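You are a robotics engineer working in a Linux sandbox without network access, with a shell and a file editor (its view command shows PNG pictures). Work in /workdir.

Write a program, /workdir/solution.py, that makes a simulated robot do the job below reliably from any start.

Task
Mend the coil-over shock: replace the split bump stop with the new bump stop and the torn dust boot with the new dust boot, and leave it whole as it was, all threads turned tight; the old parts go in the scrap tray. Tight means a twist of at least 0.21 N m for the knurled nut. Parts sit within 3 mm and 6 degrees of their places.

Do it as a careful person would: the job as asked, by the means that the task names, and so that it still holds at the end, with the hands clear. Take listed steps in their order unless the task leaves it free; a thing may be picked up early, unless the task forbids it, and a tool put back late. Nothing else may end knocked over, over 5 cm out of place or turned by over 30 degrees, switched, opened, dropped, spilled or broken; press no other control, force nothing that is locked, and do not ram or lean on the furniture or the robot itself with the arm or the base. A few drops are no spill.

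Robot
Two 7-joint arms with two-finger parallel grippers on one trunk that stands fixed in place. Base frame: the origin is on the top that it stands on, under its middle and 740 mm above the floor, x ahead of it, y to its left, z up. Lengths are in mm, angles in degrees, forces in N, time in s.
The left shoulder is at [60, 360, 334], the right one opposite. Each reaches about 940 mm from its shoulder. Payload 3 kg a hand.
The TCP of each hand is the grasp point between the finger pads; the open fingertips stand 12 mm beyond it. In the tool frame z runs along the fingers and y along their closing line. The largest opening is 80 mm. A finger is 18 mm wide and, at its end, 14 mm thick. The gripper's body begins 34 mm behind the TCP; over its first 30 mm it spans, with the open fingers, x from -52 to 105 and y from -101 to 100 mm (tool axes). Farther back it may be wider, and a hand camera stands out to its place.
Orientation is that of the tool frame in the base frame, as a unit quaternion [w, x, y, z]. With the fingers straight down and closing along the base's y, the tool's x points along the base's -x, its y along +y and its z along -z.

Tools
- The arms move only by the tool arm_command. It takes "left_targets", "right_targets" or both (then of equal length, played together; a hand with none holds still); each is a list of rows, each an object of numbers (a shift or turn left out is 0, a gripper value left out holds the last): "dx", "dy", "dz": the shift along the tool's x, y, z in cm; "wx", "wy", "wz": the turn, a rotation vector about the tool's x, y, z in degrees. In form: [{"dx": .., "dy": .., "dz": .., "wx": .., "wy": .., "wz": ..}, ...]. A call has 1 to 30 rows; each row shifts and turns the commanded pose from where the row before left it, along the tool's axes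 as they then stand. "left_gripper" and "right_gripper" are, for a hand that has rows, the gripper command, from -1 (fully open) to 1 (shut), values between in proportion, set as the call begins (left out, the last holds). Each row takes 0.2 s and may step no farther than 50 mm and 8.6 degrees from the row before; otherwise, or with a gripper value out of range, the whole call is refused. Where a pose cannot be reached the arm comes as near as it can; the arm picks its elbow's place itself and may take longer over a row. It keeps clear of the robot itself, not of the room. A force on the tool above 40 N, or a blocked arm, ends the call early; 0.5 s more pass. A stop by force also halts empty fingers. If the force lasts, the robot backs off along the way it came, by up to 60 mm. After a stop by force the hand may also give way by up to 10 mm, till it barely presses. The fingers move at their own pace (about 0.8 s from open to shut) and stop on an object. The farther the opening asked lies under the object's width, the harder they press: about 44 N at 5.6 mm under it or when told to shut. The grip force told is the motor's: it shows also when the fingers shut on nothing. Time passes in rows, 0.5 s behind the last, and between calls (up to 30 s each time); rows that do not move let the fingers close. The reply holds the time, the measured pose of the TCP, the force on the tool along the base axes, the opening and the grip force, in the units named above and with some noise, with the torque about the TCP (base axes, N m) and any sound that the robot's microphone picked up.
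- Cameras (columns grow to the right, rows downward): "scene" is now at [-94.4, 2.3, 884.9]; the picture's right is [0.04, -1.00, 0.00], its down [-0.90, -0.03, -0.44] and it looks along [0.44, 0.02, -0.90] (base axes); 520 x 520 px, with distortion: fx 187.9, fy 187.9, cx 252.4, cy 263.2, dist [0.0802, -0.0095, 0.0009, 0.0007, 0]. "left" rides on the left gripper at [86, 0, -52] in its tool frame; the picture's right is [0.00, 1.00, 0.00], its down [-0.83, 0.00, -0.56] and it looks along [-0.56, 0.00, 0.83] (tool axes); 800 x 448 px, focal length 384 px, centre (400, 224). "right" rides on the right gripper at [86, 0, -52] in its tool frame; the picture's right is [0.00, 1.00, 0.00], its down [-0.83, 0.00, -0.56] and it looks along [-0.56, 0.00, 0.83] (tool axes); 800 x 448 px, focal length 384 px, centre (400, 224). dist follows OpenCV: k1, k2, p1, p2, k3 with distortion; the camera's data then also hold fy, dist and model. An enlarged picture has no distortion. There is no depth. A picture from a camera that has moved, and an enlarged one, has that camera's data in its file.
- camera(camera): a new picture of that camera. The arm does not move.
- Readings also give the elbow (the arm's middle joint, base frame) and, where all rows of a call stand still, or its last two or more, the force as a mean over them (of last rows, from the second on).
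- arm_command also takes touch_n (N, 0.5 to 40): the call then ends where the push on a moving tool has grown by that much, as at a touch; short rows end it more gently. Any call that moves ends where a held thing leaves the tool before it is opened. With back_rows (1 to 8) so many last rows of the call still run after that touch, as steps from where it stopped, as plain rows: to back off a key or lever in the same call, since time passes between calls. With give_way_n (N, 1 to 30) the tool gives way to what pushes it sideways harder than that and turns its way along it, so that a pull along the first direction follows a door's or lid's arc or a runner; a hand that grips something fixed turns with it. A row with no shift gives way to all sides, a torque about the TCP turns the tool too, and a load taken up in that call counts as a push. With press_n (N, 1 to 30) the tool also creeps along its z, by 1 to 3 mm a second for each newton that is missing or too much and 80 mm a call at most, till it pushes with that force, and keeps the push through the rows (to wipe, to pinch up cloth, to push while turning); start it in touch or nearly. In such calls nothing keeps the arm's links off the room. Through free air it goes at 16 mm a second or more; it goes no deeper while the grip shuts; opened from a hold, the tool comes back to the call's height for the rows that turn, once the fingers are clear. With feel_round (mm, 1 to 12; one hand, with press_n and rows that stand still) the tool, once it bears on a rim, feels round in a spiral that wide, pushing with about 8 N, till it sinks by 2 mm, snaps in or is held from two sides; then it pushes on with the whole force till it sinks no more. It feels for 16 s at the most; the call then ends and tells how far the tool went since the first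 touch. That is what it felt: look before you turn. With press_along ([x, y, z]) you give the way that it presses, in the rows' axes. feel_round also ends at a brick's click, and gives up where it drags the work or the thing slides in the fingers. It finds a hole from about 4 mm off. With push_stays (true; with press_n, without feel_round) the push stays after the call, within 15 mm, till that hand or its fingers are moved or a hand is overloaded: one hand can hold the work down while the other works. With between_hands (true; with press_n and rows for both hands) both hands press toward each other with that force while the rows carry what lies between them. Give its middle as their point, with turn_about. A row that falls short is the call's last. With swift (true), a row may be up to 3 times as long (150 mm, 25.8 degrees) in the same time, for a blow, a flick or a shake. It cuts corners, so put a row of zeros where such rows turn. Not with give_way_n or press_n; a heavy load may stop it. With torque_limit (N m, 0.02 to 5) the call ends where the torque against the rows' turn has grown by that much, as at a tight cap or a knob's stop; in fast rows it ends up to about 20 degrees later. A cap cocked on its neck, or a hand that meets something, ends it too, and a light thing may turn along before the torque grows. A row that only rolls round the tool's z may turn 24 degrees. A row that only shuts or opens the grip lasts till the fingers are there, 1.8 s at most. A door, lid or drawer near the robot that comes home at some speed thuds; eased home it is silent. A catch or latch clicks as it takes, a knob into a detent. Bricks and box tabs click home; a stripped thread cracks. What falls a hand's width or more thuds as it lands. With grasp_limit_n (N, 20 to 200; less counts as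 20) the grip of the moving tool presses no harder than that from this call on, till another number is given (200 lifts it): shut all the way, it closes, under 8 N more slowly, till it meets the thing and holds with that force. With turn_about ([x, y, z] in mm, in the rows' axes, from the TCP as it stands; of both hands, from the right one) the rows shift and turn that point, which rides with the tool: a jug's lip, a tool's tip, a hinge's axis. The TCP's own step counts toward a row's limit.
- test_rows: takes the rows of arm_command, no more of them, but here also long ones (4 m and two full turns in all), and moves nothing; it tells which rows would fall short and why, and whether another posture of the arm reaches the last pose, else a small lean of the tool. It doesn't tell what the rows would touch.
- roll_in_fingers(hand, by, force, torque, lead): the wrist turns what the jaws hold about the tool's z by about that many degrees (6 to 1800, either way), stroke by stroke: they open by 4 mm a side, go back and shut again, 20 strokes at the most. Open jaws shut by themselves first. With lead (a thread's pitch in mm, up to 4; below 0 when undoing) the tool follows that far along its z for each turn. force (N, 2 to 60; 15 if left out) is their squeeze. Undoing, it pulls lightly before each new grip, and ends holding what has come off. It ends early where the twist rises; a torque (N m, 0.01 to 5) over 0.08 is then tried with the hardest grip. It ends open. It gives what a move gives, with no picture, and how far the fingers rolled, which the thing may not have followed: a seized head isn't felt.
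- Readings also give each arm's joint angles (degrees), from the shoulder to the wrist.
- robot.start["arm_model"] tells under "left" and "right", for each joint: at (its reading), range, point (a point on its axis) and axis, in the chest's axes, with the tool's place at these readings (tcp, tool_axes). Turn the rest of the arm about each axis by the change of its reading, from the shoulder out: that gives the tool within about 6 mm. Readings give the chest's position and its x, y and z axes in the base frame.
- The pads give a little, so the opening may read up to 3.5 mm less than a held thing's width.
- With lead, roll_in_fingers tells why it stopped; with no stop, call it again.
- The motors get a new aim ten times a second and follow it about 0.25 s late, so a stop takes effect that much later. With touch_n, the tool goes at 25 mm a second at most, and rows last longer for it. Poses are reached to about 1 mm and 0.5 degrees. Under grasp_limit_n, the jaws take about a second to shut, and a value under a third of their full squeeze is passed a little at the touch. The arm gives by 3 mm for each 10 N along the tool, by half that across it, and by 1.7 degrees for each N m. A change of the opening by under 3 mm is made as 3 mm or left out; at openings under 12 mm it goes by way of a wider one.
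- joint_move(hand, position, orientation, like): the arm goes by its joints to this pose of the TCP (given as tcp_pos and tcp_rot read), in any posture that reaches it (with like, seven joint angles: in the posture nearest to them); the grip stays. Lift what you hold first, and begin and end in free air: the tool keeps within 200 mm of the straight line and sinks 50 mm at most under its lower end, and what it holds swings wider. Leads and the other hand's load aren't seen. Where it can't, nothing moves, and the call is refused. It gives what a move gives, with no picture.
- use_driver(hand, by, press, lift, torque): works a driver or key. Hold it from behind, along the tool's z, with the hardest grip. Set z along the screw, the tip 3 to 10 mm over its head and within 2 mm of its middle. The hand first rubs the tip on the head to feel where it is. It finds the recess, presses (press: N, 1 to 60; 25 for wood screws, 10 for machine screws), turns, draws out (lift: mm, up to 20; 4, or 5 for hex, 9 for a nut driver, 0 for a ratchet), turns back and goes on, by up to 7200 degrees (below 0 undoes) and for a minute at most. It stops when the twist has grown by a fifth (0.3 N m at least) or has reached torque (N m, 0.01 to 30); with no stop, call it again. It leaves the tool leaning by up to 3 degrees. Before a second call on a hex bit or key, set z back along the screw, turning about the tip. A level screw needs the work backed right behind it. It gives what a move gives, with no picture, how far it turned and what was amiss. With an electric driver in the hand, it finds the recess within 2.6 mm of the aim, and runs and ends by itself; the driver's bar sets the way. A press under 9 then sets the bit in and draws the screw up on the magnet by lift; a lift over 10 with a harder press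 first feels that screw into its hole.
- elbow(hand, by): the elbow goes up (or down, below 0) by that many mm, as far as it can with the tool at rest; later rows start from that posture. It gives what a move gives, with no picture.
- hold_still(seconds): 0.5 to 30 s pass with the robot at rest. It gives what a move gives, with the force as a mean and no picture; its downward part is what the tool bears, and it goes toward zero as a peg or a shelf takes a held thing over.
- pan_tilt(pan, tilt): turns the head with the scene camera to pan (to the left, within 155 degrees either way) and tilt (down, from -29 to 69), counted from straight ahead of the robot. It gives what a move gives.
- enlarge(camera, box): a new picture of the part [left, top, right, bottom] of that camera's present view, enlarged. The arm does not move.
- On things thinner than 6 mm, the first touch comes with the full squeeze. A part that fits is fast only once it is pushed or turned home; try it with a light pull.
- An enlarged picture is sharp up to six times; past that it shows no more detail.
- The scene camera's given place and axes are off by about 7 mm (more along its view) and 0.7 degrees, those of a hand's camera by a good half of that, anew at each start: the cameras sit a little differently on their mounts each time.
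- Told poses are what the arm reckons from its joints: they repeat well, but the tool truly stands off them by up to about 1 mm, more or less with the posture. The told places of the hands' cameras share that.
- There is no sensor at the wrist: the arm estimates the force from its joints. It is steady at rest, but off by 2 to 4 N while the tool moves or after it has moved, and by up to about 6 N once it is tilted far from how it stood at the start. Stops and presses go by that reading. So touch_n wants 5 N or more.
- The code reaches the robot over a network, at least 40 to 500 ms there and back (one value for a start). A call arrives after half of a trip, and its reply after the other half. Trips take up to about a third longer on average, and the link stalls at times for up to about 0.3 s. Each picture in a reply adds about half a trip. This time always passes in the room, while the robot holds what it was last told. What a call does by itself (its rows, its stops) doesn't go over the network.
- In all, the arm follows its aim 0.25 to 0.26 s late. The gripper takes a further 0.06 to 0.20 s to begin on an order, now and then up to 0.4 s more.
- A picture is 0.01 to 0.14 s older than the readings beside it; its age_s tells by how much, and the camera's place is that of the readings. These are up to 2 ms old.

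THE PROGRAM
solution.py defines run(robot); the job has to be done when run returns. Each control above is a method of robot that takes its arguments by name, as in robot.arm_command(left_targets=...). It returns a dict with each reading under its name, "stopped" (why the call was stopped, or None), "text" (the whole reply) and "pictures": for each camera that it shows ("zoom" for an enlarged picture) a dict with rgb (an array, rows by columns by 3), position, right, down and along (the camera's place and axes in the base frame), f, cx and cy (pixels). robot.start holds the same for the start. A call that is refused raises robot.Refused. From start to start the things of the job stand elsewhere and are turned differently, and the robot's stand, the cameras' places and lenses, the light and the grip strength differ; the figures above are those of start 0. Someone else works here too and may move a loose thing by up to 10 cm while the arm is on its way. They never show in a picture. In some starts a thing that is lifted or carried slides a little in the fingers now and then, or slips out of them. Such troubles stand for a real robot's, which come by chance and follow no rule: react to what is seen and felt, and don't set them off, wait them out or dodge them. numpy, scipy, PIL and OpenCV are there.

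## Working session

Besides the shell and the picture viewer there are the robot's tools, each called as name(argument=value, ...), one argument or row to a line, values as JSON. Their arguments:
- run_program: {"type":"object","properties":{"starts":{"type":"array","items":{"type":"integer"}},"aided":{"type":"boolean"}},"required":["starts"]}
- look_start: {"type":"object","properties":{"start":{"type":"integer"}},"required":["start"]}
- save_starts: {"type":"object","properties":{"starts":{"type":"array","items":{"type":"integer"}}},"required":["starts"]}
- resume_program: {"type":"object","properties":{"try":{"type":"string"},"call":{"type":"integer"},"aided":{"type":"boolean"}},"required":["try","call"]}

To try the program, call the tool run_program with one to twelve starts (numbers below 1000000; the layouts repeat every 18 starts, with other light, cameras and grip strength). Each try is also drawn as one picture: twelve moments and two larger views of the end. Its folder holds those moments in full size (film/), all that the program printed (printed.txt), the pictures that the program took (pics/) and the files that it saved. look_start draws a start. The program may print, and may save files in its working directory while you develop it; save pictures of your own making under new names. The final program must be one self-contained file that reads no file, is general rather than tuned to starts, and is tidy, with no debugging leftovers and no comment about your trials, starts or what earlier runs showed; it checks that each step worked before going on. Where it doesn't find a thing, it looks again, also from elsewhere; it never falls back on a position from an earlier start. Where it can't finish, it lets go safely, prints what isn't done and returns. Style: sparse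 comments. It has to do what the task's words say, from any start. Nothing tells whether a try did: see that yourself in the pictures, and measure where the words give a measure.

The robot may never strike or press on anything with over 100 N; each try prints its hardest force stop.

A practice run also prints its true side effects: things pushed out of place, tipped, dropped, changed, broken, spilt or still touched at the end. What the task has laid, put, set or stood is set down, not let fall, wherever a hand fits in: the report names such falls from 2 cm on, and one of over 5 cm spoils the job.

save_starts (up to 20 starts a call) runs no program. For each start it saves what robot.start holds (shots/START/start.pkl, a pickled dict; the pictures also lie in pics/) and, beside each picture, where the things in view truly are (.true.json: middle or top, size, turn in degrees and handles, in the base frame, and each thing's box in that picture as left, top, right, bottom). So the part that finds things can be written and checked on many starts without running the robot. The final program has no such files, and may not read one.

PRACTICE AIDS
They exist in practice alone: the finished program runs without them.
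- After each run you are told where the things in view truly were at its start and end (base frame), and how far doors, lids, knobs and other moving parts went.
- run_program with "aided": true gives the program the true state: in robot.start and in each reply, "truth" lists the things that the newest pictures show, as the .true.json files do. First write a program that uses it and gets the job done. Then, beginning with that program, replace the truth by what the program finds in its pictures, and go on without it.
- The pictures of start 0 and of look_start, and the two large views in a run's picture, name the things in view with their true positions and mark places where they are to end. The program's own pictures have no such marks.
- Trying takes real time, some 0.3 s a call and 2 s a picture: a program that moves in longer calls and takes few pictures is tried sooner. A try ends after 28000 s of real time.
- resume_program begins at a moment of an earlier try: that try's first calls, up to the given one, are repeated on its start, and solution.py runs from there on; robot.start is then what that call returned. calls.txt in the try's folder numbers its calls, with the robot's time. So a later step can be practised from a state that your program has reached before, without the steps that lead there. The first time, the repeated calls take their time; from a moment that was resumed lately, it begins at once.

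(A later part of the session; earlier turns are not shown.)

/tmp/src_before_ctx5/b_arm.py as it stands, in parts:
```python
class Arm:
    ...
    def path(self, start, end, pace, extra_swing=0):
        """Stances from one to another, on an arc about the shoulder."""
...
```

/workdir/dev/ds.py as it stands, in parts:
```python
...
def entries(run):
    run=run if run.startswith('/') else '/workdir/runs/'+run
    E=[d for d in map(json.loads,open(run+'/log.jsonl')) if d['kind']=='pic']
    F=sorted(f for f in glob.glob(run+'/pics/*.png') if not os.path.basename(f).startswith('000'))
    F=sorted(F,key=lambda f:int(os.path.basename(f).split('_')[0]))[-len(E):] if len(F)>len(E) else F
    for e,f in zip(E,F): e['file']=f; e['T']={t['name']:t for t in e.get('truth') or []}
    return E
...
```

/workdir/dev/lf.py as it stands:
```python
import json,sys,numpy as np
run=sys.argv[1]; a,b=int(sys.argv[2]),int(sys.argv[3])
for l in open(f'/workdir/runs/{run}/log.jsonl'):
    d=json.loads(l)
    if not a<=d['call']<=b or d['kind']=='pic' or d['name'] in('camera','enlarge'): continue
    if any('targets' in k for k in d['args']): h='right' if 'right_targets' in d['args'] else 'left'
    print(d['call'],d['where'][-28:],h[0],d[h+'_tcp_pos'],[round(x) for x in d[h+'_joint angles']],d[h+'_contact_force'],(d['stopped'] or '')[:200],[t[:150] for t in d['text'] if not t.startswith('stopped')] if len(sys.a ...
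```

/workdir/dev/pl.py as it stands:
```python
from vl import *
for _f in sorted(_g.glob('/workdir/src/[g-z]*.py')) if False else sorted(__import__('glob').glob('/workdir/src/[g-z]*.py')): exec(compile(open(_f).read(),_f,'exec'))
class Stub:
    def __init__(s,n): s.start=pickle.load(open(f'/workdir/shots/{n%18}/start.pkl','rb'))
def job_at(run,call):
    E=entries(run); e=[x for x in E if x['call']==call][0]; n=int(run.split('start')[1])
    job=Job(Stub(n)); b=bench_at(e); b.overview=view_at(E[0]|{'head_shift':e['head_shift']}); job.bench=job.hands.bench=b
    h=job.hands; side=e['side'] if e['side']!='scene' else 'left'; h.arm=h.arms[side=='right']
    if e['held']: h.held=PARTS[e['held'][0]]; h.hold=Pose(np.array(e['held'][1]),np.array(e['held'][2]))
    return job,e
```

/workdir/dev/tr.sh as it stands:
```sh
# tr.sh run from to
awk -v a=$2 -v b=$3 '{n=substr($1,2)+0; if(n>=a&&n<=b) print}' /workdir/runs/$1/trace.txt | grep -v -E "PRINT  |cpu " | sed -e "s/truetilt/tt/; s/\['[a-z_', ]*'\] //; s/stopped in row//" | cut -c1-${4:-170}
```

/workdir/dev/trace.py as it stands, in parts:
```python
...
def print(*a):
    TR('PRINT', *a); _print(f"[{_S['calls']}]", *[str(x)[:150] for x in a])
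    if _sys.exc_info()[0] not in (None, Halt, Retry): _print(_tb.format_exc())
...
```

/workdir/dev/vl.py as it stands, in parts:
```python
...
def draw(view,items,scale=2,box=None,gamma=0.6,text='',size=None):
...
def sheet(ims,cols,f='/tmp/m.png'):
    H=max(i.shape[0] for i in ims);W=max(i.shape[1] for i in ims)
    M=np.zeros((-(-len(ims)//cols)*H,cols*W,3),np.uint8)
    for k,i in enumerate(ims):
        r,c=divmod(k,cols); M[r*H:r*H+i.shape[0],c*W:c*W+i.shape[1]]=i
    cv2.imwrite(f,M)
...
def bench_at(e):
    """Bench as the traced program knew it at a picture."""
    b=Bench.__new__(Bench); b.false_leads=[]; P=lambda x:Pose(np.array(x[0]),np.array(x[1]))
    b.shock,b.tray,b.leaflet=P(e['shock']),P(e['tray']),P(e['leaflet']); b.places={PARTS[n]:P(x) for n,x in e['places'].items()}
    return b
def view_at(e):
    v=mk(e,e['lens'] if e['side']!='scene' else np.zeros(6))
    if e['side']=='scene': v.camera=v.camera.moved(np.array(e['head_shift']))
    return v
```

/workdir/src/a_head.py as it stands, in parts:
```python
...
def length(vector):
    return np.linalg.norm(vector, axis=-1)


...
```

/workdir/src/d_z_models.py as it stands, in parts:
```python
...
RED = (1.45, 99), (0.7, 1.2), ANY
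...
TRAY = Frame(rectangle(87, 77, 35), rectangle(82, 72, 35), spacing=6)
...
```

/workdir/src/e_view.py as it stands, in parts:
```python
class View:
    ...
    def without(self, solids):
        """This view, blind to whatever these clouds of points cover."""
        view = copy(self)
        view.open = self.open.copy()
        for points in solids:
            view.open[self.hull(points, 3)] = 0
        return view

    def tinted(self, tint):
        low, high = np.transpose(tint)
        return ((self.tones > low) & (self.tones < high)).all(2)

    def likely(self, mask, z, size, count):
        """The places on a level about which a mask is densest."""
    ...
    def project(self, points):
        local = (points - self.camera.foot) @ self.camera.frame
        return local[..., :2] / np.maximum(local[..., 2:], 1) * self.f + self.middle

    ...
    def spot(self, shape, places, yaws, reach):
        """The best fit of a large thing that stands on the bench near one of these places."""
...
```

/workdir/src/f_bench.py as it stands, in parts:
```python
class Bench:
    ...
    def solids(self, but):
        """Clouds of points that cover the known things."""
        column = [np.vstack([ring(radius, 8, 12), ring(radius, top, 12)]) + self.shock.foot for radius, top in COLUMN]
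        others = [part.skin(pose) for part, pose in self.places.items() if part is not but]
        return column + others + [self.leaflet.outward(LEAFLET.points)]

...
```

```bash
cd /workdir/dev; python3 lf.py 034_start25 390 404; grep -n "" ../runs/034_start25/calls.txt | sed -n 392,402p | cut -c1-300
```

```text
390 pick_up/lift/move l [194.5, -13.7, 38.9] [86, 18, -11, 155, 21, 6, -176] [1.3, 2.4, -1.1]  
392 side/set_down/travel/go/move l [194.7, -13.9, 140.5] [96, -4, -26, 158, -6, 24, -156] [1.3, 1.0, -2.7]  
393 side/set_down/travel/go/move l [185.4, -48.1, 139.8] [98, 15, -16, 132, -24, 66, -28] [0.6, 2.5, -0.8]  
394 side/set_down/travel/go/move l [185.5, -48.0, 139.6] [98, 15, -16, 132, -24, 66, -28] [0.6, 2.2, -0.8]  
395 side/set_down/travel/go/move l [185.5, -48.0, 139.6] [98, 15, -16, 132, -24, 66, -28] [0.5, 2.1, -0.8]  
396 side/set_down/travel/go/move l [185.5, -48.0, 139.6] [98, 15, -16, 132, -24, 66, -28] [0.7, 2.2, -0.8]  
397 side/set_down/travel/go/move l [185.5, -48.0, 139.5] [98, 15, -16, 132, -24, 66, -28] [0.6, 2.3, -0.7]  
398 side/set_down/travel/go/move l [185.5, -48.0, 139.6] [98, 15, -16, 132, -24, 66, -28] [0.6, 2.1, -0.8]  
399 side/set_down/travel/go/move l [185.5, -48.0, 139.5] [98, 15, -16, 132, -24, 66, -28] [0.4, 2.2, -0.7]  
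400 side/set_down/travel/go/move l [185.5, -48.0, 139.6] [98, 15, -16, 132, -24, 66, -28] [0.6, 2.2, -0.6]  
401 back_off/move l [185.5, -48.0, 139.6] [98, 15, -16, 132, -24, 66, -28] [0.7, 2.1, -0.7]  
402 back_off/move l [185.5, -48.0, 139.6] [98, 15, -16, 132, -24, 66, -28] [0.5, 2.1, -0.7]  
403 side/set_down/travel/go/move l [185.5, -48.0, 139.5] [98, 15, -16, 132, -24, 66, -28] [0.7, 2.3, -0.7]  
404 side/set_down/travel/go/move l [185.5, -48.0, 139.6] [98, 15, -16, 132, -24, 66, -28] [0.7, 2.1, -0.6]  
392:392 603.4 s arm_command
393:393 607.2 s arm_command
394:394 608.3 s hold_still
395:395 609.1 s arm_command
396:396 610.1 s hold_still
397:397 610.9 s arm_command
398:398 612.0 s hold_still
399:399 612.8 s arm_command
400:400 613.9 s hold_still
401:401 614.6 s arm_command
402:402 615.7 s hold_still
```

```bash
cd /workdir/dev; cat vl.py | head -70; for s in 21 29; do echo == $s; cat ../runs/034_start$s/printed.txt | tail -15; done
```

```text
import sys; sys.path.insert(0,'/workdir/dev')
import glob as _g, time, pickle, re, types
for _f in sorted(_g.glob('/workdir/src/[a-f]*.py')): exec(compile(open(_f).read(),_f,'exec'))
from ds import entries,load
np.set_printoptions(suppress=True,precision=2,linewidth=200)
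def draw(view,items,scale=2,box=None,gamma=0.6,text='',size=None):
    im=(255*(view.rgb/255)**gamma).astype(np.uint8)[:,:,::-1]
    P=[view.project(view.outline(*it)[0]) for it in items]
    if box is None:
        A=np.vstack(P) if P and len(np.vstack(P)) else np.array([[0,0],im.shape[1::-1]])
        c=(A.min(0)+A.max(0))/2; h=np.ptp(A,axis=0).max()/2*1.15+8; box=np.r_[c-h,c+h]
    if size: scale=size/(box[2]-box[0])
    W,H=int(round((box[2]-box[0])*scale)),int(round((box[3]-box[1])*scale))
    out=cv2.warpAffine(im,np.array([[scale,0,-box[0]*scale],[0,scale,-box[1]*scale]],float),(W,H),flags=cv2.INTER_CUBIC)
    for p in P:
        for q in (p-box[:2])*scale: cv2.circle(out,tuple(int(v) for v in np.round(q*8)),6,(0,255,0),-1,cv2.LINE_AA,3)
    cv2.putText(out,text,(2,12),0,0.42,(255,0,255),1)
    return out
def sheet(ims,cols,f='/tmp/m.png'):
    H=max(i.shape[0] for i in ims);W=max(i.shape[1] for i in ims)
    M=np.zeros((-(-len(ims)//cols)*H,cols*W,3),np.uint8)
    for k,i in enumerate(ims):
        r,c=divmod(k,cols); M[r*H:r*H+i.shape[0],c*W:c*W+i.shape[1]]=i
    cv2.imwrite(f,M)
RUNS=['023_start1','023_start2','023_start3','023_start4']+['025_start%d'%i for i in (5,6,7,8,9,10,11,12,13,14,16,17)]
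CAL=pickle.load(open('/workdir/dev/cal.pkl','rb'))
PARTS={p.name:p for p in(NUT,CAP,SPRING,OLD_BOOT,OLD_STOP,NEW_BOOT,NEW_STOP)}
def mk(e,lens=np.zeros(6)):
    v=View(load(e['file']),np.array(lens))
    return v if e['side']=='scene' else v.without(np.array(e['tcp'])+finger_points(e['width'])@np.array(e['tool']).T)
def truth_pose(T,name): return Pose.upright(np.array(T[name]['centre'])-UP*PARTS[name].height/2)
def true_bench(T,base):
    b=Bench.__new__(Bench); b.shock=Pose.upright(base); b.false_leads=[]
    b.tray=Pose.upright(at(T['w scrap']['top'],0),T['w scrap']['yaw']); b.leaflet=Pose.upright(at(T['leaflet']['centre'],0),T['leaflet']['yaw']+90)
    b.places={p:truth_pose(T,n) for n,p in PARTS.items() if n in T}
    return b
def history(r):
    A=entries(r); T={}
    for a in A[::-1]: T.update(a['T'])
    for e in A:
        T={**T,**e['T']}; yield e,T
def bench_at(e):
    """Bench as the traced program knew it at a picture."""
    b=Bench.__new__(Bench); b.false_leads=[]; P=lambda x:Pose(np.array(x[0]),np.array(x[1]))
    b.shock,b.tray,b.leaflet=P(e['shock']),P(e['tray']),P(e['leaflet']); b.places={PARTS[n]:P(x) for n,x in e['places'].items()}
    return b
def view_at(e):
    v=mk(e,e['lens'] if e['side']!='scene' else np.zeros(6))
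    if e['side']=='scene': v.camera=v.camera.moved(np.array(e['head_shift']))
    return v
== 21
[467] Trying again to look into the scrap tray: could not find the scrap tray
[476] Trying again to look into the scrap tray: could not find the scrap tray
[486] Trying again to look into the scrap tray: could not find the scrap tray
[495] Trying again to look into the scrap tray: could not find the scrap tray
[504] Trying again to look into the scrap tray: could not find the scrap tray
[513] Trying again to look into the scrap tray: could not find the scrap tray
[522] Trying again to look into the scrap tray: could not find the scrap tray
[532] Trying again to look into the scrap tray: could not find the scrap tray
[547] Done: the shock has its new bump stop and dust boot, and the old ones are in the scrap tray.
[547] calls 547 robot s 825.1 cpu s 195
== 29
[464] Trying again to look into the scrap tray: could not find the scrap tray
[473] Trying again to look into the scrap tray: could not find the scrap tray
[482] Trying again to look into the scrap tray: could not find the scrap tray
[491] Trying again to look into the scrap tray: could not find the scrap tray
[500] Trying again to look into the scrap tray: could not find the scrap tray
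[509] Trying again to look into the scrap tray: could not find the scrap tray
[518] Trying again to look into the scrap tray: could not find the scrap tray
[527] Trying again to look into the scrap tray: could not find the scrap tray
[536] Trying again to look into the scrap tray: could not find the scrap tray
[545] Stopped: too many attempts to look into the scrap tray. Not done: look into the scrap tray; check that the torn dust boot is in the scrap tray; check that the split bump stop is in the scrap tray; draw the hands back
[547] calls 547 robot s 884.1 cpu s 241
```

```bash
cd /workdir/dev; cat > /tmp/t.py <<'P'
import sys; sys.path.insert(0,'/workdir/dev')
from pl import *
ims=[]
for r in '034_start21','034_start29':
    E=[e for e in entries(r) if e['side']=='scene' and 'review' in e['tag'] and 'survey' in e['tag']]
    for e in E[:5]:
        v=view_at(e); b=bench_at(e)
        if v.rgb.shape[0]==520 and abs(v.f-188)<15: continue
        blind=v.without(b.solids(None)[:-1]); red=v.tinted(RED)
        L=blind.likely(red,20,150,3)
        trays=[p for p in L if length(p-b.tray.foot)<170]
        s1=blind.spot(TRAY,trays,range(0,180,4),(24,24)); s2=v.spot(TRAY,trays,range(0,180,4),(24,24))
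        print(r,e['call'],v.rgb.shape,np.round(L),b.tray.foot,s1[0],s2[0],s1[1] and (s1[1].foot,s1[1].yaw),b.tray.yaw)
        c=v.project(b.tray.foot); ims.append(draw(v,[(TRAY,s1[1] or b.tray)],box=np.r_[c-110,c+110],size=440,text=f"{r} {e['call']}"))
sheet(ims,3)
P
python3 /tmp/t.py
```

```text
034_start21 461 (520, 520, 3) [[313. 306.  20.]
 [343. 159.  20.]
 [199. 207.  20.]] [295.25 263.1    0.05] 0.3531763350524575 0.3223741724755763 (array([287.65, 281.2 ,  -0.01]), np.float64(167.77596159762888)) 77.7555724773482
034_start21 463 (520, 520, 3) [[310. 315.  20.]
 [340. 168.  20.]
 [454. 273.  20.]] [295.25 263.1    0.05] 0.3998644581550986 0.2824407262581902 (array([290.27, 285.16,  -0.01]), np.float64(166.50601222771786)) 77.7555724773482
034_start21 464 (520, 520, 3) [[313. 306.  20.]
 [343. 159.  20.]
 [199. 207.  20.]] [295.25 263.1    0.05] 0.338709551467362 0.30646435395782834 (array([288.53, 280.45,  -0.01]), np.float64(167.50779430530193)) 77.7555724773482
034_start21 466 (520, 520, 3) [[304. 315.  20.]
 [346. 171.  20.]
 [451. 285.  20.]] [295.25 263.1    0.05] 0.40497150565619056 0.24551671462624927 (array([277.79, 287.8 ,  -0.02]), np.float64(164.35151508523444)) 77.7555724773482
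034_start21 467 (520, 520, 3) [[313. 306.  20.]
 [343. 159.  20.]
 [199. 207.  20.]] [295.25 263.1    0.05] 0.3399621971215085 0.31648904238453895 (array([287.59, 280.87,  -0.01]), np.float64(167.94616746484095)) 77.7555724773482
034_start29 458 (520, 520, 3) [[391. 300.  20.]
 [259. 372.  20.]
 [361. 153.  20.]] [342.17 288.45   0.54] 0.2725300616636966 0.27718063606350185 (array([369.06, 284.54,  -0.01]), np.float64(79.94467457557062)) 81.41492831491416
034_start29 460 (520, 520, 3) [[397. 306.  20.]
 [265. 378.  20.]
 [367. 159.  20.]] [342.17 288.45   0.54] 0.32029001293887366 0.33985572788665586 (array([343.54, 172.24,  -0.01]), np.float64(95.48137492137265)) 81.41492831491416
034_start29 461 (520, 520, 3) [[394. 291.  20.]
 [274. 381.  20.]
 [352. 147.  20.]] [342.17 288.45   0.54] 0.28775656568873337 0.2804994586776268 (array([372.75, 283.2 ,   0.  ]), np.float64(82.92281312798653)) 81.41492831491416
034_start29 463 (520, 520, 3) [[394. 312.  20.]
 [259. 378.  20.]
 [364. 165.  20.]] [342.17 288.45   0.54] 0.3892678482739146 0.28007222316142755 (array([342.57, 178.51,  -0.  ]), np.float64(92.44396157432173)) 81.41492831491416
034_start29 464 (520, 520, 3) [[394. 294.  20.]
 [274. 384.  20.]
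 [352. 150.  20.]] [342.17 288.45   0.54] 0.2782794878211867 0.27572529760965814 (array([372.04, 285.  ,   0.  ]), np.float64(83.35904205299424)) 81.41492831491416
```

View /tmp/m.png

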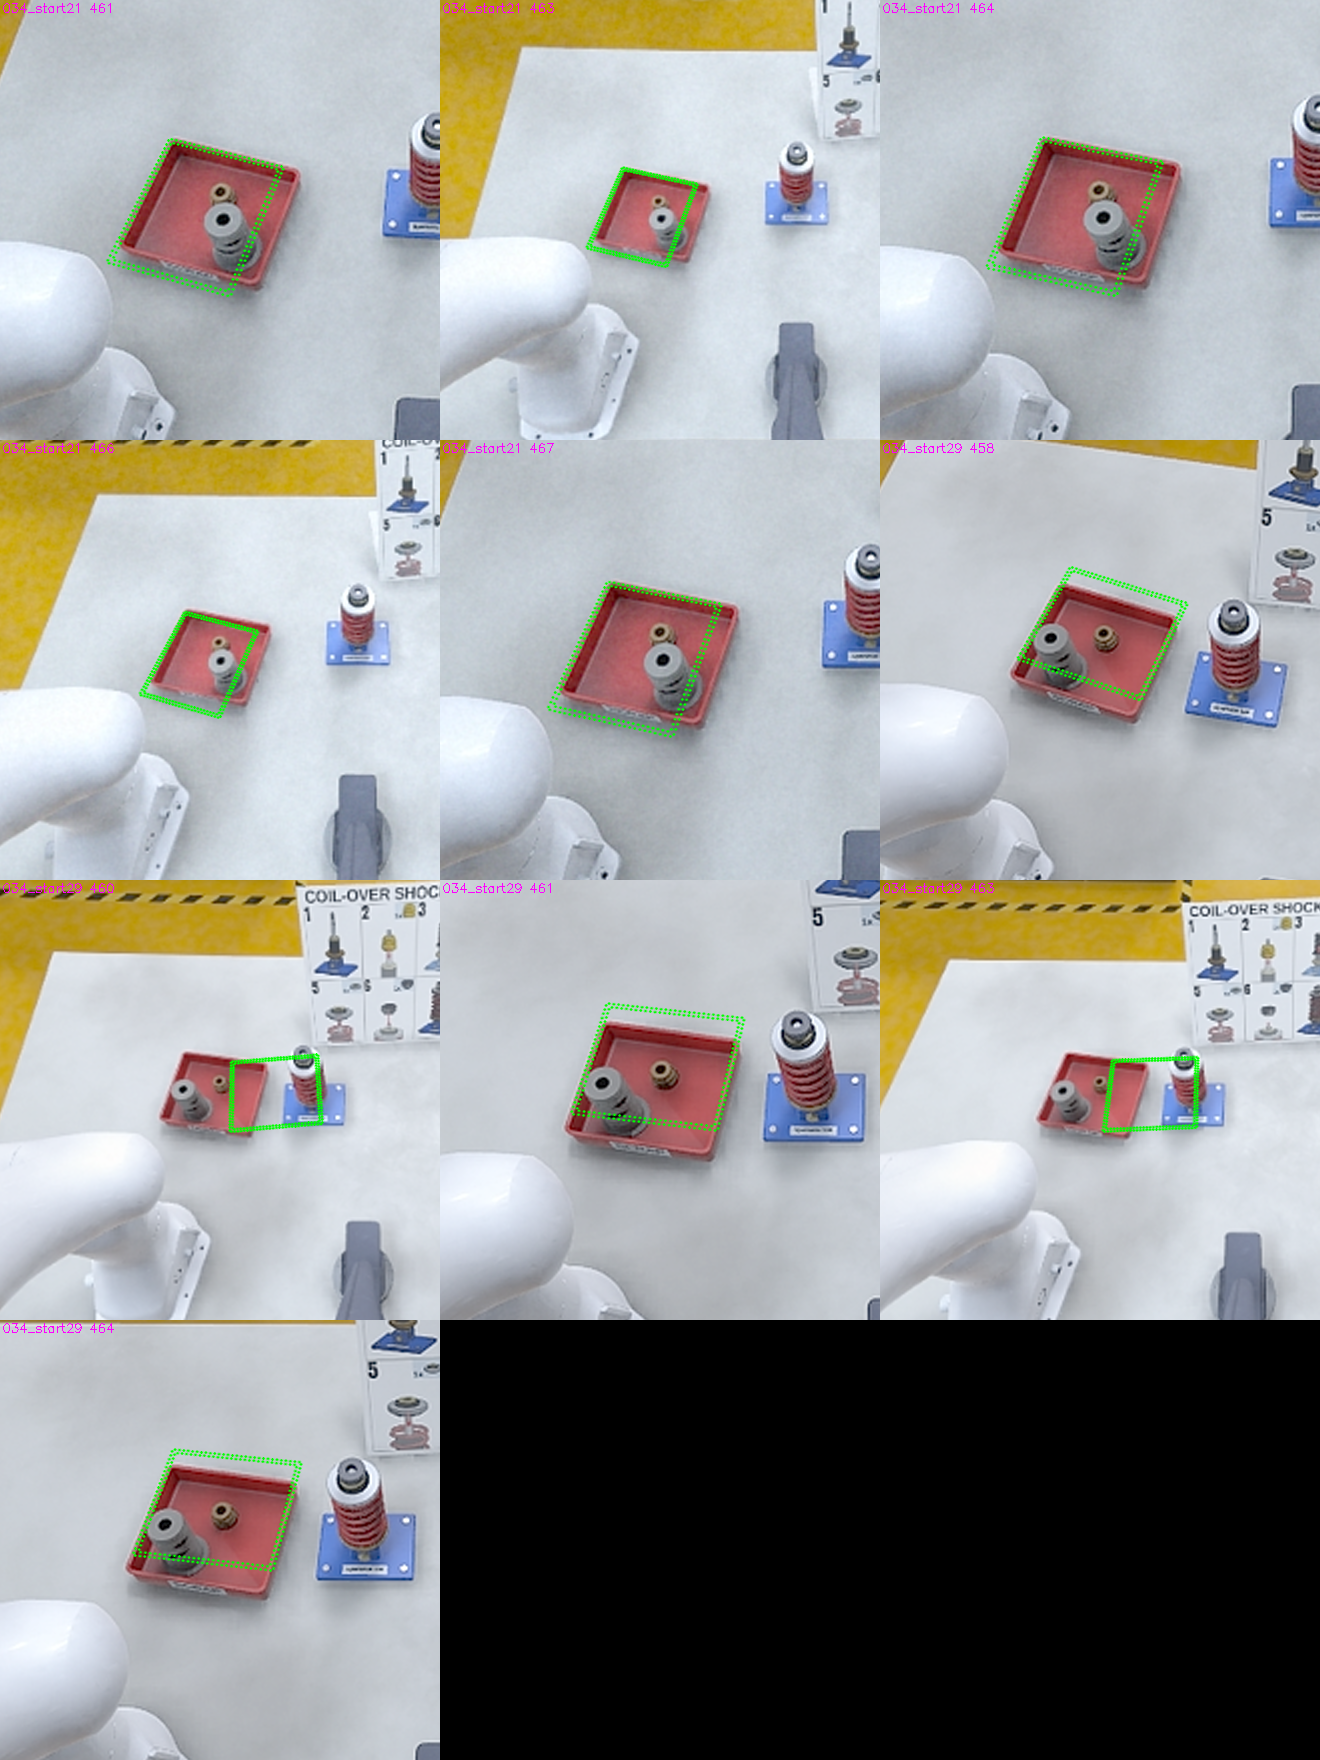

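```bash
cd /workdir; grep -c "tray True" runs/034*/trace.txt; grep "tray False" runs/034*/trace.txt | head; sh dev/tr.sh 034_start22 120 200 210 | head -90
```

```text
runs/034_start19/trace.txt:2
runs/034_start20/trace.txt:2
runs/034_start21/trace.txt:2
runs/034_start22/trace.txt:0
runs/034_start24/trace.txt:2
runs/034_start25/trace.txt:2
runs/034_start26/trace.txt:2
runs/034_start28/trace.txt:1
runs/034_start29/trace.txt:2
runs/034_start30/trace.txt:2
runs/034_start33/trace.txt:2
runs/034_start34/trace.txt:1
[124 191s]   hold spring top cap w 57.0 [0.18, -0.49, 6.85] lean 0.02 at [330.2, 1.4, 169.4] tilt 0 err [0.2, 1.4, 0.4] tt 0
[126 194s]   hold spring top cap w 57.0 [0.25, -0.41, 6.93] lean 0.15 at [330.3, 1.1, 217.2] tilt 0 err [0.3, 1.1, 0.2] tt 0
[126 194s] set_down spring top cap
[126 194s]   choose_grip new dust boot left [279.0, -192.35, 72.99, -168.37, 43.0] room 31.12 open 66
[126 194s]   choose_grip new bump stop right [456.68, 62.05, 19.0, 126.78, 42.0] room 3.67 open 54
[126 194s]   choose_grip knurled nut left [182.16, 2.2, 13.51, -141.14, 0.0] room 34.99 open 52
[126 194s]   choose_spot spring top cap left [151.07, -119.27, 17.43, -79.29, 0.15] room 31.4 open 68.5
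[130 202s]   hold spring top cap w 56.5 [0.01, 0.68, 7.2] lean -0.15 at [151.8, -119.5, 120.3] tilt 0 err [0.8, 0.5, 0.3] tt 0
[131 202s]   see new dust boot 0.59 OK at [279.3, -192.2, 43.5] tilt 0 err [1.3, -0.2, -0.5] tt 0
[133 203s]   hold spring top cap w 56.5 [-0.23, 0.6, 7.42] lean -0.03 at [152.2, -118.5, 32.5] tilt 0 err [0.2, 0.5, 0.5] tt 0
[134 205s] stop:  1 (left hand): the force on the tool changed by as much | set_aside/set_down/lower/move
[137 207s]   see spring top cap 0.71 OK at [151.6, -118.9, 10.4] tilt 0 err [0.6, 0.1, -0.6] tt 0
[137 207s] ===== take off the coil spring
[137 207s] take_off coil spring
[138 209s] inspect coil spring
[141 212s]   see coil spring 0.52 OK at [330.5, 1.1, 114.3] tilt 0 err [0.5, 1.1, 0.3] tt 0
[146 218s]   hold coil spring w 57.8 [-0.08, 0.53, 47.19] lean -0.2 at [330.6, 0.8, 114.4] tilt 0 err [0.6, 0.8, 0.4] tt 0
[154 227s]   hold coil spring w 57.8 [0.23, 0.31, 47.49] lean 0.06 at [330.7, 1.4, 209.6] tilt 0 err [0.7, 1.4, 0.6] tt 0
[155 227s]   see torn dust boot 0.38 OK at [330.5, 1.1, 108.1] tilt 0 err [0.5, 1.1, 2.1] tt 0
[157 230s]   hold coil spring w 57.8 [0.21, 0.72, 47.54] lean -0.05 at [331.3, 0.4, 254.6] tilt 0 err [1.3, 1.4, 0.6] tt 0
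[157 230s] set_down coil spring
[157 230s]   choose_grip new dust boot left [279.34, -192.21, 73.04, -83.33, 43.0] room 49.64 open 66
[157 230s]   choose_grip new bump stop right [456.68, 62.05, 22.66, 86.78, 58.0] room -5.5 open 54
[157 230s]   choose_grip knurled nut left [182.16, 2.2, 13.51, -141.14, 0.0] room 34.99 open 52
[157 230s]   choose_grip spring top cap left [151.58, -118.91, 18.44, -84.17, 0.0] room 31.53 open 79.5
[157 230s]   choose_spot coil spring left [240.16, -313.5, 96.35, -155.0, -0.05] room 30.14 open 69
[161 239s] stop:  3 (left hand): the held thing left the tool; the comman | set_aside/set_down/travel/go/move
[161 239s] heard: thud
[162 239s]   hold coil spring w 44.8 [0.21, 0.72, 47.54] lean -0.05 at [241.4, -314.1, 158.5] tilt 0 err [-11.6, -91.1, 126.5] tt 91
[164 240s] PRINT Trying again to take off the coil spring: it slipped out of the fingers
[166 244s] ===== take off the coil spring
[166 244s] find coil spring
[167 244s]   see coil spring 0.76 OK at [235.9, -218.2, 29.1] tilt 90 err [-0.1, 1.8, 0.1] tt 90
[167 244s] pick_up coil spring
[167 244s]   choose_grip coil spring left [228.04, -254.4, 29.21, -105.19, 9.0] room 6.41 open 80
[172 259s]   see coil spring 0.75 OK at [236.0, -219.0, 29.0] tilt 90 err [0.0, 1.0, 0.0] tt 90
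[172 259s]   see new dust boot 0.03 NO at [257.9, -179.2, 43.5] tilt 0 err [-32.1, -27.2, -0.5] tt 0
[172 259s]   choose_grip coil spring left [228.15, -255.18, 29.01, -105.2, 9.0] room 6.21 open 80
[174 262s]   see coil spring 0.74 OK at [236.2, -219.1, 29.9] tilt 90 err [0.2, 0.9, 0.9] tt 90
[174 262s]   choose_grip coil spring left [228.37, -255.27, 29.81, -105.18, 9.0] room 7.01 open 80
[178 268s]   hold coil spring w 56.5 [35.79, 0.43, 5.91] lean 98.76 at [238.1, -219.6, 29.5] tilt 90 err [0.1, 0.4, 1.5] tt 90
[180 270s]   hold coil spring w 56.5 [35.37, 0.38, 6.08] lean 98.46 at [238.7, -220.6, 54.2] tilt 90 err [0.7, 0.4, 1.2] tt 90
[180 270s] set_down coil spring
[180 270s]   choose_grip new dust boot left [279.34, -192.21, 73.04, -103.33, 43.0] room 39.37 open 66
[180 270s]   choose_grip new bump stop left [456.68, 62.05, 13.31, -26.9, 2.0] room 7.72 open 54
[180 270s]   choose_grip knurled nut left [182.16, 2.2, 13.51, -41.14, 0.0] room 25.26 open 52
[180 270s]   choose_grip spring top cap left [151.58, -118.91, 18.44, -19.17, 0.0] room 28.22 open 79.5
[180 270s]   choose_spot coil spring left [562.37, 188.25, 28.41, 19.57, 60.0] room 24.92 open 69
[185 287s]   hold coil spring w 56.5 [34.6, 0.51, 6.34] lean 98.95 at [536.0, 179.4, 160.8] tilt 49 err [0.0, 1.4, 0.8] tt 49
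[191 291s]   hold coil spring w 56.5 [35.16, 0.57, 6.43] lean 99.0 at [540.6, 180.5, 78.6] tilt 39 err [0.6, 0.5, 0.6] tt 39
[192 293s] stop:  1 (left hand): the force on the tool changed by as much | set_aside/set_down/lower/move
[196 296s]   see coil spring 0.64 OK at [505.8, 154.5, 28.5] tilt 90 err [-0.2, 0.5, -0.5] tt 90
[196 296s] pick_up coil spring
[196 296s]   choose_grip coil spring left [505.8, 154.54, 28.51, 14.41, -33.0] room 3.45 open 80
```

```bash
cd /workdir; sh dev/tr.sh 034_start22 196 420 190 | grep -v "choose_grip [^c]" | head -120; cat runs/034_start22/printed.txt | tail
```

```text
[196 296s]   see coil spring 0.64 OK at [505.8, 154.5, 28.5] tilt 90 err [-0.2, 0.5, -0.5] tt 90
[196 296s] pick_up coil spring
[196 296s]   choose_grip coil spring left [505.8, 154.54, 28.51, 14.41, -33.0] room 3.45 open 80
[201 313s]   see coil spring 0.73 OK at [507.1, 155.0, 28.9] tilt 90 err [1.1, 1.0, -0.1] tt 90
[201 313s]   choose_grip coil spring left [540.48, 171.07, 28.9, 34.51, 30.0] room 13.83 open 80
[203 316s]   see coil spring 0.71 OK at [506.7, 155.3, 28.7] tilt 90 err [0.7, 1.3, -0.3] tt 90
[203 316s]   see new bump stop 0.69 OK at [457.5, 63.8, 13.0] tilt 0 err [0.5, 0.8, -0.0] tt 0
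[203 316s]   choose_grip coil spring left [540.02, 171.32, 28.81, 34.51, 30.0] room 14.09 open 80
[205 319s]   see coil spring 0.77 OK at [506.7, 155.0, 29.6] tilt 90 err [0.7, 1.0, 0.6] tt 90
[205 319s]   choose_grip coil spring left [540.05, 171.04, 29.62, 34.49, 30.0] room 13.78 open 80
[209 326s]   hold coil spring w 56.5 [34.7, 1.01, 19.55] lean 120.89 at [506.6, 150.0, 29.3] tilt 91 err [-0.4, 1.0, 0.3] tt 91
[211 328s]   hold coil spring w 56.5 [34.37, 0.98, 19.82] lean 120.97 at [506.7, 149.5, 55.0] tilt 91 err [-0.3, 0.5, 0.0] tt 91
[211 328s] set_down coil spring
[211 328s]   choose_spot coil spring left [571.4, 181.19, 28.74, 28.02, 60.0] room 26.7 open 69
[215 336s]   hold coil spring w 56.5 [34.82, 0.89, 19.57] lean 121.14 at [538.1, 163.9, 152.7] tilt 71 err [0.1, 0.9, 0.7] tt 71
[221 340s]   hold coil spring w 56.5 [34.89, 1.23, 19.74] lean 121.18 at [541.1, 165.7, 70.5] tilt 61 err [0.1, 0.7, 0.5] tt 61
[227 347s]   see coil spring 0.61 OK at [548.8, 169.8, 29.3] tilt 90 err [5.8, 4.8, 0.3] tt 90
[227 347s] pick_up coil spring
[227 347s]   choose_grip coil spring left [581.45, 187.18, 29.37, 27.56, 16.0] room 18.38 open 80
[230 362s]   see coil spring 0.6 OK at [549.0, 169.7, 28.2] tilt 90 err [6.0, 4.7, -0.8] tt 90
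[230 362s]   choose_grip coil spring left [581.64, 187.03, 28.24, 27.56, 23.0] room 20.51 open 80
[233 365s]   see coil spring 0.6 OK at [548.6, 169.4, 29.8] tilt 90 err [5.6, 4.4, 0.8] tt 90
[233 365s]   choose_grip coil spring left [581.29, 186.75, 29.72, 27.52, 23.0] room 20.21 open 80
[237 372s]   hold coil spring w 56.5 [34.33, 0.49, 14.6] lean 112.87 at [547.9, 170.0, 28.9] tilt 90 err [5.9, 4.0, 0.9] tt 90
[239 374s]   hold coil spring w 56.5 [34.45, 0.4, 15.51] lean 112.79 at [548.2, 170.2, 53.8] tilt 90 err [6.2, 4.2, 0.8] tt 90
[239 374s] set_down coil spring
[239 374s]   choose_spot coil spring left [567.87, 179.96, 30.29, 28.02, 60.0] room 25.52 open 69
[243 382s]   hold coil spring w 56.5 [34.63, 0.18, 15.44] lean 112.75 at [538.1, 164.5, 157.2] tilt 63 err [5.1, 3.5, -2.8] tt 63
[249 386s]   hold coil spring w 56.5 [35.14, 0.34, 15.09] lean 112.74 at [540.5, 165.2, 74.8] tilt 53 err [4.5, 3.2, -3.2] tt 53
[254 390s]   see coil spring 0.64 OK at [538.2, 165.4, 29.1] tilt 90 err [6.2, 4.4, 0.1] tt 90
[254 390s] pick_up coil spring
[254 390s]   choose_grip coil spring left [570.8, 182.97, 29.15, 28.42, 58.0] room 28.39 open 80
[257 404s]   see coil spring 0.62 OK at [538.2, 165.5, 28.6] tilt 90 err [6.2, 4.5, -0.4] tt 90
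[257 404s]   see new bump stop 0.76 OK at [457.6, 63.7, 13.0] tilt 0 err [0.6, 0.7, -0.0] tt 0
[257 404s]   choose_grip coil spring left [570.73, 183.07, 28.71, 28.42, 58.0] room 28.5 open 80
[260 408s]   see coil spring 0.63 OK at [537.8, 165.1, 28.9] tilt 90 err [5.8, 4.1, -0.1] tt 90
[260 408s]   see new bump stop 0.72 OK at [457.4, 63.7, 12.9] tilt 0 err [0.4, 0.7, -0.1] tt 0
[260 408s]   choose_grip coil spring left [570.37, 182.66, 29.05, 28.36, 58.0] room 28.01 open 80
[264 415s]   hold coil spring w 56.5 [19.94, 0.29, 31.23] lean -31.83 at [537.4, 165.4, 29.2] tilt 90 err [5.4, 3.4, 1.2] tt 90
[266 417s]   hold coil spring w 56.5 [19.87, 0.29, 31.13] lean -31.78 at [537.4, 165.5, 53.6] tilt 90 err [5.4, 3.5, 0.6] tt 90
[266 417s] set_down coil spring
[266 417s]   choose_spot coil spring left [405.27, -179.54, 85.86, -97.33, -31.78] room 38.53 open 69
[270 428s]   hold coil spring w 56.5 [20.16, -0.05, 31.65] lean -31.78 at [408.0, -159.1, 164.2] tilt 32 err [0.0, -2.1, 6.2] tt 148
[271 428s]   see new dust boot 0.72 OK at [289.3, -150.9, 43.4] tilt 0 err [-0.7, 1.1, -0.6] tt 0
[276 433s]   hold coil spring w 56.5 [20.07, -0.12, 31.23] lean -31.9 at [405.7, -178.7, 71.7] tilt 1 err [0.7, 0.3, 6.7] tt 179
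[277 435s] stop:  1 (left hand): the force on the tool changed by as much | set_aside/set_down/lower/move
[278 436s] stop:  1 (left hand): the force on the tool changed by as much | set_aside/set_down/lower/move
[278 436s] PRINT Trying again to take off the coil spring: something is in the way
[279 445s] ===== take off the coil spring
[279 445s] set_down coil spring
[279 445s]   choose_spot coil spring left [255.25, -299.49, 86.19, -143.47, -31.9] room 48.15 open 69
[282 451s]   hold coil spring w 56.5 [20.2, -0.58, 31.43] lean -31.56 at [271.2, -287.4, 164.2] tilt 31 err [-1.8, -1.4, 6.2] tt 148
[283 451s]   see spring top cap 0.71 OK at [151.3, -118.0, 10.5] tilt 0 err [0.3, 1.0, -0.5] tt 0
[288 456s]   hold coil spring w 56.5 [19.77, -0.84, 31.48] lean -31.48 at [254.4, -299.4, 71.1] tilt 1 err [0.4, 0.6, 7.1] tt 180
[289 457s] stop:  1 (left hand): the force on the tool changed by as much | set_aside/set_down/lower/move
[290 458s] stop:  1 (left hand): the force on the tool changed by as much | set_aside/set_down/lower/move
[290 458s] PRINT Trying again to take off the coil spring: something is in the way
[291 467s] ===== take off the coil spring
[291 467s] set_down coil spring
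[291 467s]   choose_spot coil spring left [390.83, -225.0, 86.07, -140.48, -31.48] room 29.64 open 69
[294 473s]   hold coil spring w 56.5 [20.2, -0.57, 31.28] lean -31.82 at [405.7, -211.6, 165.0] tilt 32 err [-1.3, -1.6, 6.0] tt 148
[295 473s]   see new dust boot 0.74 OK at [289.2, -150.4, 43.5] tilt 0 err [-0.8, 1.6, -0.5] tt 0
[295 473s]   see spring top cap 0.62 OK at [149.9, -117.8, 10.5] tilt 0 err [-1.1, 1.2, -0.5] tt 0
[300 478s]   hold coil spring w 56.5 [19.33, -0.48, 30.95] lean -31.93 at [391.0, -224.6, 71.7] tilt 0 err [1.0, 0.4, 7.7] tt 179
[301 479s] stop:  1 (left hand): the force on the tool changed by as much | set_aside/set_down/lower/move
[302 480s] stop:  1 (left hand): the force on the tool changed by as much | set_aside/set_down/lower/move
[302 480s] PRINT Trying again to take off the coil spring: something is in the way
[303 489s] ===== take off the coil spring
[303 489s] set_down coil spring
[303 489s]   choose_spot coil spring left [225.78, -269.53, 85.4, -155.25, -31.93] room 30.84 open 69
[306 495s]   hold coil spring w 56.5 [19.88, -0.86, 31.02] lean -31.63 at [243.9, -260.6, 163.6] tilt 31 err [-2.1, -0.6, 6.6] tt 148
[307 495s]   see spring top cap 0.74 OK at [150.9, -117.9, 10.5] tilt 0 err [-0.1, 1.1, -0.5] tt 0
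[312 499s]   hold coil spring w 56.5 [19.42, -0.63, 30.79] lean -31.67 at [225.7, -269.3, 71.2] tilt 0 err [0.7, 0.7, 7.2] tt 180
[313 501s] stop:  1 (left hand): the force on the tool changed by as much | set_aside/set_down/lower/move
[314 502s] stop:  1 (left hand): the force on the tool changed by as much | set_aside/set_down/lower/move
[314 502s] PRINT Trying again to take off the coil spring: something is in the way
[315 511s] ===== take off the coil spring
[315 511s] set_down coil spring
[315 511s]   choose_spot coil spring left [375.58, -254.8, 85.27, -152.79, -31.67] room 33.63 open 69
[318 517s]   hold coil spring w 56.5 [19.86, -0.87, 31.17] lean -31.69 at [392.9, -245.7, 164.6] tilt 32 err [-2.1, -0.7, 6.6] tt 148
[319 517s]   see new dust boot 0.74 OK at [289.4, -150.1, 43.5] tilt 0 err [-0.6, 1.9, -0.5] tt 0
[319 517s]   see spring top cap 0.63 OK at [150.0, -117.5, 10.5] tilt 0 err [-1.0, 1.5, -0.5] tt 0
[324 522s]   hold coil spring w 56.5 [19.42, -0.86, 30.78] lean -31.82 at [375.2, -254.1, 71.6] tilt 0 err [0.2, 0.9, 7.6] tt 180
[325 523s] stop:  1 (left hand): the force on the tool changed by as much | set_aside/set_down/lower/move
[326 524s] stop:  1 (left hand): the force on the tool changed by as much | set_aside/set_down/lower/move
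[326 524s] PRINT Trying again to take off the coil spring: something is in the way
[327 533s] ===== take off the coil spring
[327 533s] set_down coil spring
[327 533s]   choose_spot coil spring left [390.06, -225.65, 86.01, -140.48, -30.0] room 31.62 open 69
[330 539s]   hold coil spring w 56.5 [20.02, -0.32, 31.09] lean -31.61 at [404.8, -212.3, 164.6] tilt 32 err [-1.2, -1.3, 5.6] tt 148
[331 539s]   see new dust boot 0.74 OK at [289.3, -150.4, 43.4] tilt 0 err [-0.7, 1.6, -0.6] tt 0
[331 539s]   see spring top cap 0.63 OK at [150.1, -117.8, 10.5] tilt 0 err [-0.9, 1.2, -0.5] tt 0
[336 544s]   hold coil spring w 56.5 [19.47, -0.42, 30.76] lean -31.67 at [390.4, -224.4, 71.5] tilt 2 err [0.4, 0.6, 6.5] tt 178
[337 546s] stop:  1 (left hand): the force on the tool changed by as much | set_aside/set_down/lower/move
[338 547s] stop:  1 (left hand): the force on the tool changed by as much | set_aside/set_down/lower/move
[338 547s] PRINT Trying again to take off the coil spring: something is in the way
[339 556s] ===== take off the coil spring
[339 556s] set_down coil spring
[339 556s]   choose_spot coil spring left [225.41, -269.64, 85.19, -155.25, -31.67] room 30.7 open 69
[342 561s]   hold coil spring w 56.5 [19.68, -0.59, 30.73] lean -31.42 at [242.9, -261.1, 164.1] tilt 31 err [-2.1, -0.1, 6.1] tt 149
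[343 561s]   see spring top cap 0.73 OK at [151.2, -117.8, 10.4] tilt 0 err [0.2, 1.2, -0.6] tt 0
[348 566s]   hold coil spring w 56.5 [19.55, -0.8, 30.97] lean -31.48 at [225.0, -269.1, 71.8] tilt 0 err [1.0, 0.9, 6.8] tt 180
[349 568s] stop:  1 (left hand): the force on the tool changed by as much | set_aside/set_down/lower/move
[350 569s] stop:  1 (left hand): the force on the tool changed by as much | set_aside/set_down/lower/move
[350 569s] PRINT Trying again to take off the coil spring: something is in the way
[351 578s] ===== take off the coil spring
[351 578s] set_down coil spring
[351 578s]   choose_spot coil spring left [375.54, -255.02, 85.45, -152.79, -31.48] room 33.98 open 69
[354 583s]   hold coil spring w 56.5 [20.03, -0.46, 30.86] lean -31.52 at [392.9, -245.6, 164.3] tilt 32 err [-2.1, -0.6, 6.3] tt 148
[355 583s]   see new dust boot 0.74 OK at [289.3, -150.0, 43.5] tilt 0 err [-0.7, 2.0, -0.5] tt 0
[355 583s]   see spring top cap 0.63 OK at [149.7, -117.3, 10.5] tilt 0 err [-1.3, 1.7, -0.5] tt 0
[360 588s]   hold coil spring w 56.5 [19.15, -0.61, 30.5] lean -31.72 at [375.6, -253.9, 71.6] tilt 0 err [0.6, 1.1, 7.6] tt 180
[361 590s] stop:  1 (left hand): the force on the tool changed by as much | set_aside/set_down/lower/move
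[362 591s] stop:  1 (left hand): the force on the tool changed by as much | set_aside/set_down/lower/move
[362 591s] PRINT Trying again to take off the coil spring: something is in the way
[363 600s] ===== take off the coil spring
[363 600s] set_down coil spring
[363 600s]   choose_spot coil spring left [375.67, -254.73, 84.8, -152.79, -31.72] room 33.27 open 69
[366 605s]   hold coil spring w 56.5 [19.71, -0.36, 30.85] lean -31.46 at [392.6, -245.5, 163.9] tilt 31 err [-1.4, -0.5, 5.9] tt 149
[367 605s]   see new dust boot 0.74 OK at [289.2, -150.2, 43.5] tilt 0 err [-0.8, 1.8, -0.5] tt 0
[314] Trying again to take off the coil spring: something is in the way
[326] Trying again to take off the coil spring: something is in the way
[338] Trying again to take off the coil spring: something is in the way
[350] Trying again to take off the coil spring: something is in the way
[362] Trying again to take off the coil spring: something is in the way
[374] Stopped: too many attempts to take off the coil spring. Not done: take off the coil spring; put the torn dust boot in the scrap tray; put the split bump stop in the scrap tray; fit the new bump stop; fit the new dust
[386] While letting go: something is in the way
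[398] While letting go: something is in the way
[410] While letting go: something is in the way
[410] calls 410 robot s 679.6 cpu s 156
```

```bash
cd /workdir; cat runs/034_start26/printed.txt; grep -n "stop:" runs/034_start26/trace.txt | grep -v "changed by as much" | head; cat runs/034_start30/printed.txt;  grep -n "stop:" runs/034_start30/trace.txt | grep -v "changed by as much" | head
```

```text
[446] Done: the shock has its new bump stop and dust boot, and the old ones are in the scrap tray.
[446] calls 446 robot s 734.1 cpu s 60
48:[132 234s] stop: stopped in row 1 (left hand): the force on the tool passed its limit a | set_aside/set_down/lower/move
112:[243 413s] stop: stopped in row 5 (left hand): it sank and bears again, or is held from | put_on/feel_in
122:[256 435s] stop: stopped in row 1 (left hand): the held thing left the tool; the comman | pick_up/close_on/grasp/pinch/grip
188:[390 663s] stop: stopped in row 13 (left hand): the torque grew by the amount asked; th | screw_on/tighten/roll
[414] Trying again to screw the knurled nut tight: it is not on the rod
[425] Trying again to screw the knurled nut tight: it is not where it was
[607] Done: the shock has its new bump stop and dust boot, and the old ones are in the scrap tray.
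[607] calls 607 robot s 1021.1 cpu s 78
114:[255 442s] stop: stopped in row 5 (left hand): it sank and bears again, or is held from | put_on/feel_in
124:[274 474s] stop: stopped in row 1 (left hand): the held thing left the tool; the comman | pick_up/close_on/grasp/pinch/grip
162:[331 566s] stop: stopped in row 1 (left hand): the force on the tool passed its limit a | put_on/move
197:[403 678s] stop: stopped in row 7 (left hand): the torque grew by the amount asked; the | screw_on/tighten/roll
259:[565 979s] stop: stopped in row 14 (left hand): the torque grew by the amount asked; th | screw_on/tighten/roll
```

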